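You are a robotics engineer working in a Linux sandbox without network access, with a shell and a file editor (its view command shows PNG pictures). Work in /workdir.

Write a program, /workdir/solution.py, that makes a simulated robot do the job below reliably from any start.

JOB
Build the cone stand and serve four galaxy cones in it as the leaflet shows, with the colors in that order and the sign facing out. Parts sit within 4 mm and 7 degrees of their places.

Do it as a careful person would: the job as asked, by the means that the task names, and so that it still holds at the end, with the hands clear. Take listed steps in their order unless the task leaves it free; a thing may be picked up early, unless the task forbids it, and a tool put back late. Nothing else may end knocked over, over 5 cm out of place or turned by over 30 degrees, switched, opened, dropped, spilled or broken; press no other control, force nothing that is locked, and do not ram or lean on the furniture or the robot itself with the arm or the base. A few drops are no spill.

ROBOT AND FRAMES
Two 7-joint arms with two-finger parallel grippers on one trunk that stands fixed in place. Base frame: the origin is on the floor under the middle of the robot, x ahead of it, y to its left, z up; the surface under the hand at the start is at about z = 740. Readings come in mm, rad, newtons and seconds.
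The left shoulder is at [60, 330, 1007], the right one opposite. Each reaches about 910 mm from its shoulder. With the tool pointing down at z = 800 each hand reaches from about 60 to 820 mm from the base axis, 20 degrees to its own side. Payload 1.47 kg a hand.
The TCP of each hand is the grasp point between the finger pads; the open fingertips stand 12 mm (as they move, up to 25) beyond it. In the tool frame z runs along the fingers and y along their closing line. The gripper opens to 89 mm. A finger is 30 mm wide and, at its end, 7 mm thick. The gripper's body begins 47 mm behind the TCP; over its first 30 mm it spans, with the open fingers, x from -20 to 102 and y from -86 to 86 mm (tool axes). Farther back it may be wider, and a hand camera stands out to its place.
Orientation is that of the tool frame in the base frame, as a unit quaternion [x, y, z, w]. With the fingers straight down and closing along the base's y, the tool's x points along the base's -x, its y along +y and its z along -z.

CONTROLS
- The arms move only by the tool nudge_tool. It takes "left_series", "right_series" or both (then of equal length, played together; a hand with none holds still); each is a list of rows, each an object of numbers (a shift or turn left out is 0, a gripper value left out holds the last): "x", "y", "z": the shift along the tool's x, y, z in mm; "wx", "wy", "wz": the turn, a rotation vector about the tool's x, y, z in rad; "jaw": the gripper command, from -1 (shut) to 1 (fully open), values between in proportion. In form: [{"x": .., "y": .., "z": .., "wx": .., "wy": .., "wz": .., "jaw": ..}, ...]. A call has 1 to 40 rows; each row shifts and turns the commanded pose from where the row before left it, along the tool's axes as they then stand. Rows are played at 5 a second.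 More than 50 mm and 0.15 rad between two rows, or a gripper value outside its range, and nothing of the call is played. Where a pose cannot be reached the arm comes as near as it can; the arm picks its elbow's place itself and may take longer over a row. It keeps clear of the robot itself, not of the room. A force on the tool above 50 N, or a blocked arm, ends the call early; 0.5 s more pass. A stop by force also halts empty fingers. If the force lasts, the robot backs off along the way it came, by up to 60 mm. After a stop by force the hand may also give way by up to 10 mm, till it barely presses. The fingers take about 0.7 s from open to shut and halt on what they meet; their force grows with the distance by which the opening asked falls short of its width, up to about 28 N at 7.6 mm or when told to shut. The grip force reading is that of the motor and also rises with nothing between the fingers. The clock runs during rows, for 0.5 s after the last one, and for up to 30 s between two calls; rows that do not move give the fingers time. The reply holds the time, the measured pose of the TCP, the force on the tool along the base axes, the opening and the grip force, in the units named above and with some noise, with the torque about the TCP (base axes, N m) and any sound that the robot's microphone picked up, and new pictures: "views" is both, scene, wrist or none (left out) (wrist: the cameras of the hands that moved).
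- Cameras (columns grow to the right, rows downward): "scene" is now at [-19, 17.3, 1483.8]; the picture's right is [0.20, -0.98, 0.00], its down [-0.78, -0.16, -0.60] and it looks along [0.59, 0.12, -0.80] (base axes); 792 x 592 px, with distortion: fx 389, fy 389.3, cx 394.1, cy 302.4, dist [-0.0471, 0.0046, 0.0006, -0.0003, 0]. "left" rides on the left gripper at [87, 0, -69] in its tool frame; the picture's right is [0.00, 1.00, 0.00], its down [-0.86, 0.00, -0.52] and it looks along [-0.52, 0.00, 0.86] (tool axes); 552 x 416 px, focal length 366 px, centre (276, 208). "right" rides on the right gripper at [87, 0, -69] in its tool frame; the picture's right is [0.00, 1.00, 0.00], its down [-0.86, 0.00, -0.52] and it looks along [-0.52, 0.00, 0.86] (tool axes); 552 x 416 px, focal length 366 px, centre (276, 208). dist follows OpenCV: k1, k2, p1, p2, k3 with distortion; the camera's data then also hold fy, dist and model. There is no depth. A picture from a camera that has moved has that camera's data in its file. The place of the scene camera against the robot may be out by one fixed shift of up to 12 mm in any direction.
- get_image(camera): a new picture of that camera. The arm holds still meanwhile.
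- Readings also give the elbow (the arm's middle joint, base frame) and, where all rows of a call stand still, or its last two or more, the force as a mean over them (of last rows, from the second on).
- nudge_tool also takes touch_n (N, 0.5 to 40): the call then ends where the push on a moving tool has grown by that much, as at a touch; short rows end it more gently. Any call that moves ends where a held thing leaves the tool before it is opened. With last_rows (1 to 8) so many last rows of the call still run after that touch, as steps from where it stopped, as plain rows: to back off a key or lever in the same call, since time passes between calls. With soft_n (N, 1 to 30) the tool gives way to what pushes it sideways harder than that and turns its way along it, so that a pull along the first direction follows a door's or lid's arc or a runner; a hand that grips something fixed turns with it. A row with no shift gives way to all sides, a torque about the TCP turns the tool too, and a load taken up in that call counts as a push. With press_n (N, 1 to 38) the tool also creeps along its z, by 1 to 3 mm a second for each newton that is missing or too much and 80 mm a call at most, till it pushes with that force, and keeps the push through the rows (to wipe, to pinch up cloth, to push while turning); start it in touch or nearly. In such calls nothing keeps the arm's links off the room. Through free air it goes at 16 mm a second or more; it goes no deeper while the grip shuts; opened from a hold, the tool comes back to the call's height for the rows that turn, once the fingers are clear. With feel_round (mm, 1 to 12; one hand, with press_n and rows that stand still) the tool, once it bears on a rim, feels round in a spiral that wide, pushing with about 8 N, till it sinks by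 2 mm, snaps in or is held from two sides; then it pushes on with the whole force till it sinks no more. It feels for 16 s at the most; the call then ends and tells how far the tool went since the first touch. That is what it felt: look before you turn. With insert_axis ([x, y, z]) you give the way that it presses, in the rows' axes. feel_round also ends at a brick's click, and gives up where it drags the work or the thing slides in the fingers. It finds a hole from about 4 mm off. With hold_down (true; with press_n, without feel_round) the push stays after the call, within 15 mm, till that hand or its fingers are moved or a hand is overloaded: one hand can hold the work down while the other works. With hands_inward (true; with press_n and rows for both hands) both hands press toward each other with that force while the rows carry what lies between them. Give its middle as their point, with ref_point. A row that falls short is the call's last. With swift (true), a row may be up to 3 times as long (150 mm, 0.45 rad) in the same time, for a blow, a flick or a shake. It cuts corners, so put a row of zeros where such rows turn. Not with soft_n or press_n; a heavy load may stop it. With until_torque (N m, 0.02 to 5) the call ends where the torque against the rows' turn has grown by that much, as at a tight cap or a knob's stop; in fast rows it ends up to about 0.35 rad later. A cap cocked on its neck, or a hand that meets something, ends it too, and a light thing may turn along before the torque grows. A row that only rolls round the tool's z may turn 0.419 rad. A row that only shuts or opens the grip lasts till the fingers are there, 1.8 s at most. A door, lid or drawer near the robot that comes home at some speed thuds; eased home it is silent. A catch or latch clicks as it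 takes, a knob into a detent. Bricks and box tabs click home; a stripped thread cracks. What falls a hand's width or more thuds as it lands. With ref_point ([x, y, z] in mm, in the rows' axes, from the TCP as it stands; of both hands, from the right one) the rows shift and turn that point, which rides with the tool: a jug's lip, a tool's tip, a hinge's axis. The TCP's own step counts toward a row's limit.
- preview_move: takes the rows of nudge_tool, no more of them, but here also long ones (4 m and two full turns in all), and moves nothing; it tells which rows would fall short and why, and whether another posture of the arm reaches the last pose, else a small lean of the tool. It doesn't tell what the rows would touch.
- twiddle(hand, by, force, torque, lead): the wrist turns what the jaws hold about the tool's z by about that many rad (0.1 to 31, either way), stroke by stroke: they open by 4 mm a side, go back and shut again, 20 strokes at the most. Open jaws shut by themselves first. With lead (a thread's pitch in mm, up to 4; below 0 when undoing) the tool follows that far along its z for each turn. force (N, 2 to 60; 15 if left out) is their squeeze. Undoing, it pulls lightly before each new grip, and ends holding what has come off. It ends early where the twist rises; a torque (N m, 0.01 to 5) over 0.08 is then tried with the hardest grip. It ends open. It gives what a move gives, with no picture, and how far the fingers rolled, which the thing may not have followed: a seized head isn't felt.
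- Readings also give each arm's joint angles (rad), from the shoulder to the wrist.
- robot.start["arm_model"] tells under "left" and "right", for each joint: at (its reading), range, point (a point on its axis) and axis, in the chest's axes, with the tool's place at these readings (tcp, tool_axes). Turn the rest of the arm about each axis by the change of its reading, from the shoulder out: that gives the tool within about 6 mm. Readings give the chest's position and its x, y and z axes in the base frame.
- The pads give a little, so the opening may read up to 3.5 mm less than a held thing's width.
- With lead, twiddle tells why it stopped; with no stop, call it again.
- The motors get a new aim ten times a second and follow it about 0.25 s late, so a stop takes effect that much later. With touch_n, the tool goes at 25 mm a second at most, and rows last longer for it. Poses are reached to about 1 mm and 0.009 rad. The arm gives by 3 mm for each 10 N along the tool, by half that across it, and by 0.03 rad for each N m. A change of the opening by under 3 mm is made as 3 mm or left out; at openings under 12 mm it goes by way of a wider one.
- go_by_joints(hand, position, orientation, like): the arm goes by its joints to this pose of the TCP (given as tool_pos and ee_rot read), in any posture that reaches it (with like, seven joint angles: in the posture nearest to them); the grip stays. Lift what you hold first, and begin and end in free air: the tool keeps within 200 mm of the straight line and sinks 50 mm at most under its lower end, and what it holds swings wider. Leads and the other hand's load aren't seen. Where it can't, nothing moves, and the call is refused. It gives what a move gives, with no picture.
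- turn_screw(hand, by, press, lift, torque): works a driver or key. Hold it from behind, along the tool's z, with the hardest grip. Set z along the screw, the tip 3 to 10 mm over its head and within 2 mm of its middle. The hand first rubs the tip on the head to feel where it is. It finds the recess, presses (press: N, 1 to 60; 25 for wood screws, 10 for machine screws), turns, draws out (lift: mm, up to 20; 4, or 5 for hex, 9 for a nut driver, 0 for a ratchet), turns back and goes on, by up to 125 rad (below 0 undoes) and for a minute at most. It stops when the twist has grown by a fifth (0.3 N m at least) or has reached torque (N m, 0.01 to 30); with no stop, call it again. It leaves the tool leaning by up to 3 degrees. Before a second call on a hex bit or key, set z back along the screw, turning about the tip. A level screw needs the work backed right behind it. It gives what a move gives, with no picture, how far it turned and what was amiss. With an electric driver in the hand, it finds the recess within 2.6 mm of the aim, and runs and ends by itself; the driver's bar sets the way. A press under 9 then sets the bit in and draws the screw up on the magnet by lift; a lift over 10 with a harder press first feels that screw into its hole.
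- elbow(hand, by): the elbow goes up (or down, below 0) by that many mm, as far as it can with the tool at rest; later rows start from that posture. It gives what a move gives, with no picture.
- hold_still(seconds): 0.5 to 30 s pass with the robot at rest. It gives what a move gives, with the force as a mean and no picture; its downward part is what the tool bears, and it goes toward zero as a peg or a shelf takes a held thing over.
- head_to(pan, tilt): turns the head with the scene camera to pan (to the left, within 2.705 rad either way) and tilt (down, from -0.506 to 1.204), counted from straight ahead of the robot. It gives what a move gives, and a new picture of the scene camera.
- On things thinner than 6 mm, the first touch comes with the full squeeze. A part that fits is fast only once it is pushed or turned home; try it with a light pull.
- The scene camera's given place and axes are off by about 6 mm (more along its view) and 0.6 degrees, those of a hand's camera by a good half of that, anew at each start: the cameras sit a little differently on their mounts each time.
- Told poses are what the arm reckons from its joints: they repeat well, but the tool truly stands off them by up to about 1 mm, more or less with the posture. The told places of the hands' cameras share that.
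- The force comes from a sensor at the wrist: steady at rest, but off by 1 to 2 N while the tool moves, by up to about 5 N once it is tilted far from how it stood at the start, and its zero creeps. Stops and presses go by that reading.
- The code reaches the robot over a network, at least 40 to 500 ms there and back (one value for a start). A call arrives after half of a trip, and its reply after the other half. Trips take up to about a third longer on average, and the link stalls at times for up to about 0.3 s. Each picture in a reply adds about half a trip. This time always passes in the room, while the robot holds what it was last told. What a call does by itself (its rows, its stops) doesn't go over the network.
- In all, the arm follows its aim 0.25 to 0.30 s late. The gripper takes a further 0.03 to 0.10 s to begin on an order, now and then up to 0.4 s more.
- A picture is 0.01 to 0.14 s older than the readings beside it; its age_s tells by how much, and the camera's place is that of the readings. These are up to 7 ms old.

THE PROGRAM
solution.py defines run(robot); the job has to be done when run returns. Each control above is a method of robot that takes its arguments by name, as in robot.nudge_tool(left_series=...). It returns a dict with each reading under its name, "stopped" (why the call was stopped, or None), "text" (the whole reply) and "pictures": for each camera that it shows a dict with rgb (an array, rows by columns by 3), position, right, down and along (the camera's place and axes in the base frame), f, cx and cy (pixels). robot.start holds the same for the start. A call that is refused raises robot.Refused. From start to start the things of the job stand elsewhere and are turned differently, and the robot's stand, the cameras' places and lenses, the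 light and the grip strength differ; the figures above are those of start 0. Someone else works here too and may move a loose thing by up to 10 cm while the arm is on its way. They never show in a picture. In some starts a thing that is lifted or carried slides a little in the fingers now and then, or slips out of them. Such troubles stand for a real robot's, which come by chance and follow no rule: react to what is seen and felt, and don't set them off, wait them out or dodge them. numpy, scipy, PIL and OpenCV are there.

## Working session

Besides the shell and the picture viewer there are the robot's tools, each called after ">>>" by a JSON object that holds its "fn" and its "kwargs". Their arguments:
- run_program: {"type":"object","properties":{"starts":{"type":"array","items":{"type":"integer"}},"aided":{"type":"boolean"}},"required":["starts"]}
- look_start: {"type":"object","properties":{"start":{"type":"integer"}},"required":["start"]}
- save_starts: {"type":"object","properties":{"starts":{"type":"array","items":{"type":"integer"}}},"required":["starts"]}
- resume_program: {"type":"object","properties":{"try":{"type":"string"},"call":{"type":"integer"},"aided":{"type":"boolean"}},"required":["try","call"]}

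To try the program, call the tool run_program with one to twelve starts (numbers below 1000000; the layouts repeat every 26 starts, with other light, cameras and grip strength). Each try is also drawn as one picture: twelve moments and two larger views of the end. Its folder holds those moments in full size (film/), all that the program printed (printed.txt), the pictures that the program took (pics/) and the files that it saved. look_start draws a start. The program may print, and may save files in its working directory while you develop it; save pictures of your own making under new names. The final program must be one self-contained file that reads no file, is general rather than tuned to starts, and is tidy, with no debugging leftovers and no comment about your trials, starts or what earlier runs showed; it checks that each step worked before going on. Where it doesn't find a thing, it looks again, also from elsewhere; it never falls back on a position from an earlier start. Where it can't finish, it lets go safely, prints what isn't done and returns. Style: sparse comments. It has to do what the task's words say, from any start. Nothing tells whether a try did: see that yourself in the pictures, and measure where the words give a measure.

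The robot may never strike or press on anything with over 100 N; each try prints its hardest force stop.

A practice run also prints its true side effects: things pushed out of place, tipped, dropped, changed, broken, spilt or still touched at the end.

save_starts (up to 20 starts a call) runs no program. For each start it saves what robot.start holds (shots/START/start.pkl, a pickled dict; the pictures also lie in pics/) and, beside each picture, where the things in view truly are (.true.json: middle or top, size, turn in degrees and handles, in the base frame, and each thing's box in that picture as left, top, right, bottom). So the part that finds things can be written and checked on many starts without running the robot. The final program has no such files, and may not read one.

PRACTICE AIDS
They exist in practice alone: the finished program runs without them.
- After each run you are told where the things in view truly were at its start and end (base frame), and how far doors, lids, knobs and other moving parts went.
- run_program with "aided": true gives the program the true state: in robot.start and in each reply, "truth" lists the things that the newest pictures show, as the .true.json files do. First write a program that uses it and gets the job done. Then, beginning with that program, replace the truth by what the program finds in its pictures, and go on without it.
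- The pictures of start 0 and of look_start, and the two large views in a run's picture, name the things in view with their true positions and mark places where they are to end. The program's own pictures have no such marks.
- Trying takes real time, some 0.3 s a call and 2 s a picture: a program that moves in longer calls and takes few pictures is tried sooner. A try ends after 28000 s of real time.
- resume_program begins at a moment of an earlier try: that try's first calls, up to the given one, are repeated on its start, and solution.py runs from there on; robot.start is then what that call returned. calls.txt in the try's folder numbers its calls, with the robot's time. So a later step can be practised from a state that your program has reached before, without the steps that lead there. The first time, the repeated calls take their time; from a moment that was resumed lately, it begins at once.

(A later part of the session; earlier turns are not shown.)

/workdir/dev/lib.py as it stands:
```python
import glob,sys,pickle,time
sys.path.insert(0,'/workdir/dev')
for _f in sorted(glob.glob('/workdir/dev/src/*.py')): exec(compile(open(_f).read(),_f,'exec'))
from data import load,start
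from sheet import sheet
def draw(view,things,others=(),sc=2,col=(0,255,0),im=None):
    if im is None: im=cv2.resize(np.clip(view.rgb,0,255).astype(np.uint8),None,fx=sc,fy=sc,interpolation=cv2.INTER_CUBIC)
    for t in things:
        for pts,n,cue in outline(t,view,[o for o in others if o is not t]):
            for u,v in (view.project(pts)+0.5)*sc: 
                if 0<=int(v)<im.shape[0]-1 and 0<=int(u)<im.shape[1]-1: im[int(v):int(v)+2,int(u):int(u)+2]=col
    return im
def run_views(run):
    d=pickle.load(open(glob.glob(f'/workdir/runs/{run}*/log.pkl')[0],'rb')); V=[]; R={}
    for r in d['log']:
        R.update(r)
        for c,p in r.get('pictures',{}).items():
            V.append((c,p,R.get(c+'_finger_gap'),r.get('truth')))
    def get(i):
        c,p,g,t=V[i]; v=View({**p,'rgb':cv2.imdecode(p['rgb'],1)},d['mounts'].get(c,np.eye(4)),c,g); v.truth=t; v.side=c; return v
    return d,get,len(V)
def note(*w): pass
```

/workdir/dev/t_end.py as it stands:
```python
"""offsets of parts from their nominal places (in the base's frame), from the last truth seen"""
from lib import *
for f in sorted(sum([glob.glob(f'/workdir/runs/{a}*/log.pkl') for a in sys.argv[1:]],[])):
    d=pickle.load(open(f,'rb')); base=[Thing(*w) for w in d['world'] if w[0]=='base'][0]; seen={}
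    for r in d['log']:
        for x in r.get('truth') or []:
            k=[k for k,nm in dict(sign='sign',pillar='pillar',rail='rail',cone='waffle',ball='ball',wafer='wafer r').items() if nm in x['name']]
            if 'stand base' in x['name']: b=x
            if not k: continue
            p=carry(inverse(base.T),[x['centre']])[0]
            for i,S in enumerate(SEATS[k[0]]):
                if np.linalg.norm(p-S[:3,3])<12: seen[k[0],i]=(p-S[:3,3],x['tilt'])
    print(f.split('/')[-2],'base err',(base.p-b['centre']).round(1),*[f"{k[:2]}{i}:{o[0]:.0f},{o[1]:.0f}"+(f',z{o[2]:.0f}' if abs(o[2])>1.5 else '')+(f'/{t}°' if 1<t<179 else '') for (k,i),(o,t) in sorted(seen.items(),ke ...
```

>>> {"fn": "run_program", "kwargs": {"starts": [219,222,256,231,221], "aided": true}}

```text
start 219: the program ran to its end; ended at 1359 s after 894 calls; force stops 0; side effects: none; picture: runs/044_start219/film.png
truly, at the start (base frame, mm): cone stand base middle [659.0, 193.0, 749.0], turned -80.0 degrees; galaxy sign middle [797.0, -115.0, 772.0], turned -90.0 degrees; stand pillar middle [490.0, -212.0, 782.0], turned 70.0 degrees; stand pillar middle [413.0, 32.0, 782.0], turned -129.0 degrees; holed rail middle [651.0, 471.0, 764.0], turned 0.0 degrees; waffle cone middle [311.0, 287.0, 754.0], turned 111.0 degrees; blue ice cream ball middle [492.0, 152.0, 762.0], turned 130.0 degrees; wafer roll middle [616.0, -148.0, 783.0], turned -90.0 degrees; waffle cone middle [527.0, 328.0, 754.0], turned -42.0 degrees; pink ice cream ball middle [638.0, -205.0, 762.0], turned 18.0 degrees; wafer roll middle [652.0, -148.0, 783.0], turned -90.0 degrees; waffle cone middle [889.0, 525.0, 754.0], turned 30.0 degrees; black ice cream ball middle [898.0, -134.0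, 762.0], turned 39.0 degrees; wafer roll middle [688.0, -148.0, 783.0], turned -90.0 degrees; waffle cone middle [590.0, 646.0, 754.0], turned -116.0 degrees; purple ice cream ball middle [384.0, -114.0, 762.0], turned 48.0 degrees
truly, at the end (base frame, mm): cone stand base middle [659.0, 193.0, 749.0], turned -80.0 degrees; galaxy sign middle [618.0, 185.0, 774.0], turned -80.0 degrees; stand pillar middle [647.0, 341.0, 791.0], turned 120.0 degrees; stand pillar middle [698.0, 49.0, 791.0], turned -110.0 degrees; holed rail middle [673.0, 194.0, 828.0], turned -80.0 degrees; waffle cone middle [655.0, 294.0, 806.0], turned 86.0 degrees; blue ice cream ball middle [653.0, 293.0, 877.0], turned 139.0 degrees; wafer roll middle [653.0, 291.0, 912.0], turned -75.0 degrees; waffle cone middle [666.0, 228.0, 805.0], turned 134.0 degrees; pink ice cream ball middle [665.0, 230.0, 877.0], turned 13.0 degrees; wafer roll middle [664.0, 231.0, 912.0], turned -124.0 degrees; waffle cone middle [690.0, 93.0, 806.0], turned -5.0 degrees; black ice cream ball middle [681.0, 159.0, 877.0], turned 27.0 degrees; wafer roll middle [682.0, 157.0, 912.0], turned -123.0 degrees; waffle cone middle [679.0, 161.0, 806.0], turned 149.0 degrees; purple ice cream ball middle [689.0, 89.0, 877.0], turned 81.0 degrees
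the wafer doesn't go in
The stand is built and the four cones are served.

start 222: the program ran to its end; ended at 1105 s after 706 calls; force stops 0; side effects: none; picture: runs/044_start222/film.png
truly, at the start (base frame, mm): cone stand base middle [631.0, 100.0, 749.0], turned -88.0 degrees; galaxy sign middle [797.0, -215.0, 772.0], turned -90.0 degrees; stand pillar middle [662.0, -294.0, 782.0], turned 5.0 degrees; stand pillar middle [889.0, -160.0, 782.0], turned 77.0 degrees; holed rail middle [651.0, 371.0, 764.0], turned 0.0 degrees; waffle cone middle [784.0, 539.0, 761.0], turned -155.0 degrees; blue ice cream ball middle [611.0, -182.0, 771.0], turned 51.0 degrees; wafer roll middle [616.0, -248.0, 783.0], turned -90.0 degrees; waffle cone middle [643.0, 556.0, 754.0], turned 68.0 degrees; pink ice cream ball middle [506.0, 172.0, 762.0], turned 28.0 degrees; wafer roll middle [652.0, -248.0, 783.0], turned -90.0 degrees; waffle cone middle [419.0, 401.0, 754.0], turned -163.0 degrees; black ice cream ball middle [476.0, 78.0, 762.0], turned -28.0 degrees; wafer roll middle [688.0, -248.0, 783.0], turned -90.0 degrees; purple ice cream ball middle [430.0, -92.0, 762.0], turned 117.0 degrees; wafer roll middle [724.0, -248.0, 783.0], turned -90.0 degrees
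truly, at the end (base frame, mm): cone stand base middle [631.0, 100.0, 749.0], turned -88.0 degrees; galaxy sign middle [590.0, 99.0, 774.0], turned -88.0 degrees; stand pillar middle [640.0, 249.0, 791.0], turned 27.0 degrees; stand pillar middle [651.0, -47.0, 791.0], turned 69.0 degrees; holed rail middle [646.0, 102.0, 828.0], turned -88.0 degrees; waffle cone middle [647.0, 68.0, 806.0], turned 126.0 degrees; blue ice cream ball middle [643.0, 208.0, 877.0], turned 39.0 degrees; wafer roll middle [644.0, 210.0, 912.0], turned -48.0 degrees; waffle cone middle [650.0, -1.0, 805.0], turned 136.0 degrees; pink ice cream ball middle [645.0, 139.0, 877.0], turned -170.0 degrees; wafer roll middle [645.0, 141.0, 912.0], turned -60.0 degrees; waffle cone middle [643.0, 204.0, 806.0], turned 80.0 degrees; black ice cream ball middle [649.0, 70.0, 877.0], turned -91.0 degrees; wafer roll middle [651.0, 71.0, 912.0], turned -63.0 degrees; waffle cone middle [645.0, 135.0, 806.0], turned -146.0 degrees; purple ice cream ball middle [651.0, -3.0, 877.0], turned 127.0 degrees
The stand is built and the four cones are served.

start 256: the program ran to its end; ended at 1234 s after 839 calls; force stops 0; side effects: none; picture: runs/044_start256/film.png
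truly, at the start (base frame, mm): cone stand base middle [678.0, 137.0, 749.0], turned -84.0 degrees; galaxy sign middle [772.0, -209.0, 772.0], turned -90.0 degrees; stand pillar middle [524.0, -28.0, 782.0], turned 26.0 degrees; stand pillar middle [573.0, 47.0, 782.0], turned 104.0 degrees; holed rail middle [701.0, 421.0, 764.0], turned 0.0 degrees; waffle cone middle [372.0, 369.0, 754.0], turned -5.0 degrees; blue ice cream ball middle [901.0, -260.0, 762.0], turned -104.0 degrees; wafer roll middle [591.0, -243.0, 783.0], turned -90.0 degrees; waffle cone middle [778.0, 582.0, 761.0], turned 127.0 degrees; pink ice cream ball middle [552.0, 244.0, 762.0], turned -175.0 degrees; wafer roll middle [627.0, -243.0, 783.0], turned -90.0 degrees; waffle cone middle [673.0, 595.0, 754.0], turned 88.0 degrees; black ice cream ball middle [670.0, -172.0, 771.0], turned 3.0 degrees; wafer roll middle [663.0, -243.0, 783.0], turned -90.0 degrees; waffle cone middle [881.0, 524.0, 754.0], turned -179.0 degrees; purple ice cream ball middle [530.0, 153.0, 762.0], turned 19.0 degrees
truly, at the end (base frame, mm): cone stand base middle [678.0, 137.0, 749.0], turned -84.0 degrees; galaxy sign middle [636.0, 133.0, 774.0], turned -84.0 degrees; stand pillar middle [677.0, 285.0, 791.0], turned 62.0 degrees; stand pillar middle [706.0, -10.0, 791.0], turned 110.0 degrees; holed rail middle [692.0, 138.0, 828.0], turned -84.0 degrees; waffle cone middle [681.0, 239.0, 805.0], turned 86.0 degrees; blue ice cream ball middle [679.0, 237.0, 877.0], turned -123.0 degrees; wafer roll middle [677.0, 237.0, 912.0], turned -45.0 degrees; waffle cone middle [695.0, 103.0, 806.0], turned 80.0 degrees; pink ice cream ball middle [689.0, 168.0, 877.0], turned 112.0 degrees; wafer roll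 middle [689.0, 168.0, 912.0], turned -55.0 degrees; waffle cone middle [689.0, 171.0, 806.0], turned 111.0 degrees; black ice cream ball middle [693.0, 100.0, 877.0], turned -10.0 degrees; wafer roll middle [692.0, 101.0, 912.0], turned -55.0 degrees; waffle cone middle [702.0, 36.0, 805.0], turned 60.0 degrees; purple ice cream ball middle [700.0, 35.0, 877.0], turned 45.0 degrees
The stand is built and the four cones are served.

start 231: the program ran to its end; ended at 1167 s after 743 calls; force stops 0; side effects: none; picture: runs/044_start231/film.png
truly, at the start (base frame, mm): cone stand base middle [633.0, 163.0, 749.0], turned -101.0 degrees; galaxy sign middle [819.0, -183.0, 772.0], turned -89.0 degrees; stand pillar middle [389.0, -129.0, 782.0], turned -107.0 degrees; stand pillar middle [458.0, -183.0, 751.0], turned 92.0 degrees; holed rail middle [651.0, 421.0, 764.0], turned 0.0 degrees; waffle cone middle [363.0, 372.0, 754.0], turned 106.0 degrees; blue ice cream ball middle [460.0, -82.0, 762.0], turned 60.0 degrees; wafer roll middle [639.0, -219.0, 783.0], turned -89.0 degrees; waffle cone middle [412.0, 226.0, 754.0], turned -5.0 degrees; pink ice cream ball middle [492.0, 101.0, 762.0], turned -106.0 degrees; wafer roll middle [675.0, -219.0, 783.0], turned -89.0 degrees; waffle cone middle [806.0, 594.0, 757.0], turned 140.0 degrees; black ice cream ball middle [757.0, -129.0, 771.0], turned 51.0 degrees; wafer roll middle [711.0, -218.0, 783.0], turned -89.0 degrees; waffle cone middle [661.0, 591.0, 761.0], turned -167.0 degrees; purple ice cream ball middle [609.0, -165.0, 771.0], turned 108.0 degrees
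truly, at the end (base frame, mm): cone stand base middle [633.0, 163.0, 749.0], turned -101.0 degrees; galaxy sign middle [592.0, 171.0, 774.0], turned -101.0 degrees; stand pillar middle [676.0, 306.0, 791.0], turned -59.0 degrees; stand pillar middle [618.0, 15.0, 791.0], turned 31.0 degrees; holed rail middle [647.0, 160.0, 828.0], turned -101.0 degrees; waffle cone middle [666.0, 260.0, 806.0], turned 79.0 degrees; blue ice cream ball middle [665.0, 259.0, 877.0], turned 79.0 degrees; wafer roll middle [664.0, 259.0, 912.0], turned -121.0 degrees; waffle cone middle [654.0, 193.0, 805.0], turned 81.0 degrees; pink ice cream ball middle [654.0, 192.0, 877.0], turned -12.0 degrees; wafer roll middle [654.0, 192.0, 912.0], turned -51.0 degrees; waffle cone middle [627.0, 61.0, 805.0], turned 123.0 degrees; black ice cream ball middle [642.0, 129.0, 877.0], turned 55.0 degrees; wafer roll middle [642.0, 130.0, 912.0], turned -57.0 degrees; waffle cone middle [641.0, 127.0, 805.0], turned 116.0 degrees; purple ice cream ball middle [625.0, 64.0, 877.0], turned 137.0 degrees
The stand is built and the four cones are served.

start 221: the program ran to its end; ended at 1246 s after 802 calls; force stops 0; side effects: none; picture: runs/044_start221/film.png
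truly, at the start (base frame, mm): cone stand base middle [443.0, 75.0, 749.0], turned 93.0 degrees; galaxy sign middle [797.0, -215.0, 772.0], turned -90.0 degrees; stand pillar middle [750.0, -157.0, 791.0], turned -123.0 degrees; stand pillar middle [402.0, -152.0, 782.0], turned 156.0 degrees; holed rail middle [651.0, 371.0, 764.0], turned 0.0 degrees; waffle cone middle [383.0, 373.0, 754.0], turned 79.0 degrees; blue ice cream ball middle [624.0, -153.0, 771.0], turned 10.0 degrees; wafer roll middle [616.0, -248.0, 783.0], turned -90.0 degrees; waffle cone middle [673.0, 539.0, 754.0], turned -88.0 degrees; pink ice cream ball middle [688.0, -313.0, 762.0], turned -28.0 degrees; wafer roll middle [652.0, -248.0, 783.0], turned -90.0 degrees; waffle cone middle [538.0, 515.0, 764.0], turned -139.0 degrees; black ice cream ball middle [904.0, -167.0, 762.0], turned -154.0 degrees; wafer roll middle [688.0, -248.0, 783.0], turned -90.0 degrees; waffle cone middle [664.0, 273.0, 754.0], turned 86.0 degrees; purple ice cream ball middle [717.0, 104.0, 762.0], turned 173.0 degrees
truly, at the end (base frame, mm): cone stand base middle [443.0, 75.0, 749.0], turned 93.0 degrees; galaxy sign middle [485.0, 77.0, 774.0], turned 93.0 degrees; stand pillar middle [421.0, 222.0, 791.0], turned 97.0 degrees; stand pillar middle [437.0, -73.0, 791.0], turned 159.0 degrees; holed rail middle [429.0, 74.0, 828.0], turned -87.0 degrees; waffle cone middle [434.0, -28.0, 805.0], turned 57.0 degrees; blue ice cream ball middle [433.0, -30.0, 877.0], turned 18.0 degrees; wafer roll middle [433.0, -30.0, 912.0], turned -58.0 degrees; waffle cone middle [424.0, 176.0, 805.0], turned -47.0 degrees; pink ice cream ball middle [434.0, 37.0, 877.0], turned 0.0 degrees; wafer roll middle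 [435.0, 36.0, 912.0], turned -58.0 degrees; waffle cone middle [431.0, 40.0, 806.0], turned 169.0 degrees; black ice cream ball middle [424.0, 111.0, 877.0], turned 174.0 degrees; wafer roll middle [423.0, 113.0, 912.0], turned -49.0 degrees; waffle cone middle [427.0, 109.0, 806.0], turned 77.0 degrees; purple ice cream ball middle [427.0, 180.0, 877.0], turned -76.0 degrees
the pillar is no longer in the right hand
The stand is built and the four cones are served.
```

```bash
cd /workdir/dev; export OMP_NUM_THREADS=1 OPENBLAS_NUM_THREADS=1; python3 t_end.py 044 043_start211 043_start233; python3 t_sum.py 044 | grep "==\|trouble\|i[1-9][0-9]\|tumble\|seek\|s0\.[0-5]" | cut -c1-330
```

```text
043_start211 base err [ 0.7 -0.   0.3] ra0:-0,1 co0:-0,1 co1:-0,-0 co2:-1,-0 co3:-0,1 ba0:-2,1 ba1:-2,-2 ba2:-1,-2 ba3:-2,1 wa0:-3,3 wa1:-4,-3 wa2:-1,-2
043_start233 base err [-0.1 -0.4  0.5] ra0:-1,-0 co0:-1,-0/3° co1:-1,-0 co2:0,1/2° co3:-1,-0 ba0:-4,2/3° ba1:-3,1 ba2:2,3/2° ba3:-3,-1 wa0:-6,2/3° wa1:-3,1 wa2:2,3/2°
044_start219 base err [-0.1 -1.   0.7] ra0:1,0 co0:1,-0/2° co1:-0,-1 co2:0,1/2° co3:1,-0/2° ba0:2,-2/2° ba1:-2,-1 ba2:2,2/2° ba3:5,-2/2° wa0:4,-3/2° wa1:-3,-2 wa2:5,3/2°
044_start221 base err [1.1 0.  0.5] ra0:-0,1 co0:-0,2 co1:-0,1/2° co2:1,1/2° co3:-0,0/2° ba0:-2,3 ba1:-3,-2/2° ba2:3,4/2° ba3:4,-3/2° wa0:-2,3 wa1:-4,-3/2° wa2:5,5/2°
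044_start222 base err [1.1 0.5 0.3] ra0:-1,0 co0:-1,1/2° co1:0,0/2° co2:-1,-0/2° co3:0,-0 ba0:-5,1/2° ba1:-4,1/2° ba2:-3,2/2° ba3:2,1 wa0:-7,2/2° wa1:-6,1/2° wa2:-4,4/2°
044_start231 base err [-0.5 -0.   0.6] ra0:0,1 co0:0,0 co1:0,1 co2:-0,1 co3:-1,0/2° ba0:1,-0 ba1:1,2 ba2:-3,2 ba3:-4,-2/2° wa0:2,-1 wa1:1,2 wa2:-4,2
044_start256 base err [ 0.7 -1.1  0.5] ra0:-1,-0 co0:-0,-1 co1:0,-0/2° co2:0,-1/2° co3:-0,-1 ba0:1,-3 ba1:3,-0/2° ba2:3,-3/2° ba3:1,-3 wa0:1,-5 wa1:3,-0/2° wa2:2,-4/2°
== 044_start219
670: wafer(689,-148)>2 R2 g-0.2/7N [p135 weigh wafer d0.4/3.3° s0.46 e1.3/0°] i-2.3 [p137 renew wafer d3.2/2.5° s0.83 e1.6/0°]
708: wafer(725,-148)>3 R2 g-0.6/6N [p142 renew purple ball d2.8/10.1° s0.67 e3.4/8°] i24.3 i24.5 i24.2 [p143 renew purple ball d0.3/0.4° s0.56 e3.8/8°] i24.3 i24.1 i24.1 i24.4 i24.6 i23.6 i24.2 i24.1 i24.1 [p144 renew purple ball d0.2/0.9° s0.56 e3.7/10°] i23.9 i24.1 i24.1 i24.1 i24.5 i24.3 i23.3 i23.9 i23.5 [p144 trouble the wa
== 044_start221
159: pillar(750,-158)>1 R1 g-0.3 [p40 trouble the pillar is no longer in the right hand]
179: [p43 tumble pillar d24.5/33.4° s0.02] [p43 tumble pillar d40.6/89.7° s0.03] [p43 seek pillar@[705, -164, 760] 0.96]
== 044_start222
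119: pillar(662,-294)>0 R2 g-0.2 i-0.6 [p37 tumble pillar d0.4/0.1° s0.46 e0.4/0°] [p37 renew pillar d0.7/0.1° s0.46 e0.2/0°]
== 044_start231
73: sign(821,-184)>0 R11 g0.1 [p26 weigh sign d1.9/0.9° s0.30 e1.5/0°] [p27 weigh sign d1.7/0.1° s0.32 e3.5/0°] i3.0 [p30 renew sign d3.2/0.2° s1.00 e1.2/0°]
317: cone(661,590)>2 L6 g-2.2/8N i-0.7 [p72 tumble cone d0.1/0.1° s0.53 e1.4/0°] [p72 renew cone d1.1/0.1° s0.49 e1.4/0°]
== 044_start256
308: cone(420,29)>1 L4 g-2.3/5N [p70 still cone d0.0/0.0° s1.0 e4.7/4°] i10.3 i10.0 i10.4 [p71 still cone d0.0/0.0° s1.0 e3.4/3°] i9.9 i9.8 i-0.1
664: wafer(591,-242)>0 R3 g-0.4/5N [p133 still wafer d0.0/0.0° s1.0 e3.2/1°] [p134 weigh wafer d0.7/1.0° s0.47 e2.6/0°] i-3.3 [p138 renew wafer d3.6/1.0° s0.98 e0.8/0°]
745: wafer(662,-241)>2 R2 g-0.4/5N [p150 renew black ball d2.3/4.8° s0.36 e4.1/2°] i0.0
```

```bash
cd /workdir/dev; wc -l src/*.py; cat build.py; cat h.py
```

```text
   145 src/a_geometry.py
   181 src/b_models.py
   250 src/c_vision.py
   218 src/d_search.py
   259 src/e_arm.py
   268 src/f_grips.py
   273 src/g_table.py
   431 src/h_job.py
  2025 total
import glob,sys,pickle
src=''.join(open(f).read().rstrip('\n')+'\n' if i==0 else '\n\n'+open(f).read().strip('\n')+'\n' for i,f in enumerate(sorted(glob.glob('/workdir/dev/src/*.py'))))
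for extra in sys.argv[1:]:
    if ':' in extra:
        run,n=extra.split(':'); ck=pickle.load(open(glob.glob(f'/workdir/runs/{run}*/log.pkl')[0],'rb'))['ck']
        src+=f'\n_STATE=({n},{ck[int(n)]!r})\n'
    else: src+='\n\n'+open('/workdir/dev/'+extra).read()
open('/workdir/solution.py','w').write(src)
import pickle,traceback,io,time as _time
class Rec:
    def __init__(s,r): s.r=r; s.start=r.start; s.Refused=r.Refused; s.log=[]; s.n=0; s.t=0
    def __getattr__(s,n):
        def f(**k):
            try: x=getattr(s.r,n)(**k)
            finally: s.n+=1
            y={a:b for a,b in x.items() if a!='text'}; y['call']=(n,k); y['n']=s.n
            if x.get('pictures'):
                y['pictures']={c:{**p,'rgb':cv2.imencode('.jpg',p['rgb'],[1,96])[1]} for c,p in x['pictures'].items()}
                s.npic+=1
            s.log.append(y); s.t=x.get('clock',s.t); s.t0=s.t0 or s.t
            if s.t-s.t0>LIMIT: raise RuntimeError('time limit')
            return x
        return f
    npic=0; t0=0
LIMIT=2600
_R=None;_J=None;_OUT=open('notes.txt','w');_EV=[];_CK={};_STATE=None
def dump_state(J):
    keep={k:v for k,v in J.__dict__.items() if k not in('robot','arms') and not callable(v)}; pool=[]
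    def enc(x):
        if isinstance(x,Thing):
            if x not in pool: pool.append(x)
            return ('THING',pool.index(x))
        if isinstance(x,Arm): return ('ARM',J.arms.index(x))
        if isinstance(x,dict): return {k:enc(v) for k,v in x.items()}
        if isinstance(x,list): return [enc(v) for v in x]
        return x
    rest=enc(keep); arms=[enc({k:getattr(a,k) for k in('mount','asked','load','source')}) for a in J.arms]
    return pickle.dumps({'things':[{k:v for k,v in t.__dict__.items() if k!='model'} for t in pool],'rest':rest,'arms':arms})
def load_state(J,b):
    d=pickle.loads(b); th=[]
    for x in d['things']:
        t=Thing(x['kind'],x['T']); t.__dict__.update(x); th.append(t)
    def dec(x):
        if isinstance(x,tuple) and len(x)==2 and isinstance(x[0],str) and x[0]=='THING': return th[x[1]]
        if isinstance(x,tuple) and len(x)==2 and isinstance(x[0],str) and x[0]=='ARM': return J.arms[x[1]]
        if isinstance(x,dict): return {k:dec(v) for k,v in x.items()}
        if isinstance(x,list): return [dec(v) for v in x]
        return x
    J.__dict__.update(dec(d['rest']))
    for a,m in zip(J.arms,d['arms']): a.__dict__.update(dec(m))
def _f(x):
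    if isinstance(x,Thing): return f'{x}@{x.p.round(0).astype(int).tolist()}'+(f'^{x.T[:3,2].round(2).tolist()}' if x.T[2,2]<.999 else '')
    if isinstance(x,(float,np.floating)): return f'{x:.2f}'
    if isinstance(x,(np.ndarray,tuple)): return str(np.round(x,1).tolist())
    return str(x)
def _true(t):
    nm={'cone':'waffle','ball':f'{t.colour} ice','base':'stand base'}.get(t.kind,t.kind)
    for r in _R.log[::-1]:
        if r.get('truth'):
            c=[x for x in r['truth'] if nm in x['name']]
            if not c: return ''
            x=min(c,key=lambda x:np.linalg.norm(t.p-x['centre']))
            if np.linalg.norm(t.p-x['centre'])>25: return ' err?'
            return f" err{(t.p-x['centre']).round(1).tolist()} tilt{angle(t.axis,UP):.1f}/{x['tilt']}"
    return ''
def note(*w):
    s=f'[{_R.n} p{_R.npic-1} {_R.t:.0f}s] '
    if w[0] in('renew','weigh','check','stand','tumble'):
        d=w[2].p-w[1].p; s+=f'{w[0]} {w[1]} {w[2].p.round(1).tolist()} d{d.round(1).tolist()} {angle(w[1].axis,w[2].axis):.1f}deg '+' '.join(map(_f,w[3:]))+_true(w[2])
        if w[0]=='check' and (w[3] is None or (w[3]>0.62 and np.linalg.norm(d)<1.5)): return
        _EV.append((w[0],_R.npic-1,w[1].kind,w[1].T.copy(),w[2].T.copy(),[(t.kind,t.T.copy(),t.colour) for t in _J.things if t is not w[1]]))
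    elif w[0]=='still':
        s+=f'still {w[1]} {w[1].p.round(1).tolist()} d[0,0,0] 0.0deg 1.0'+_true(w[1]); _EV.append(('weigh',_R.npic-1,w[1].kind,w[1].T.copy(),w[1].T.copy(),[]))
    elif w[0]=='step':
        _CK[_R.n]=dump_state(_J); s+='step '+' '.join(map(_f,w[1:]))
    else: s+=' '.join(map(_f,w))
    _OUT.write(s+'\n'); _OUT.flush()
_run=run
def run(robot):
    global _R,_J
    _R=Rec(robot); t0=_time.process_time()
    init=Job.__init__
    def new_init(s,r):
        global _J
        _J=s; init(s,r)
        if _STATE: _R.n=_STATE[0]; load_state(s,_STATE[1]); s.survey=lambda:None; s.begun=True
    Job.__init__=new_init
    try: _run(_R)
    except Exception: print(traceback.format_exc()[-600:]); _OUT.write(traceback.format_exc())
    finally:
        pickle.dump({'log':_R.log,'mounts':{a.side:a.mount for a in _J.arms},'ev':_EV,'ck':_CK,'world':[(t.kind,t.T,t.colour) for t in _J.things]},open('log.pkl','wb'))
        _OUT.write(f'cpu {_time.process_time()-t0:.0f}\n'); _OUT.flush()
```

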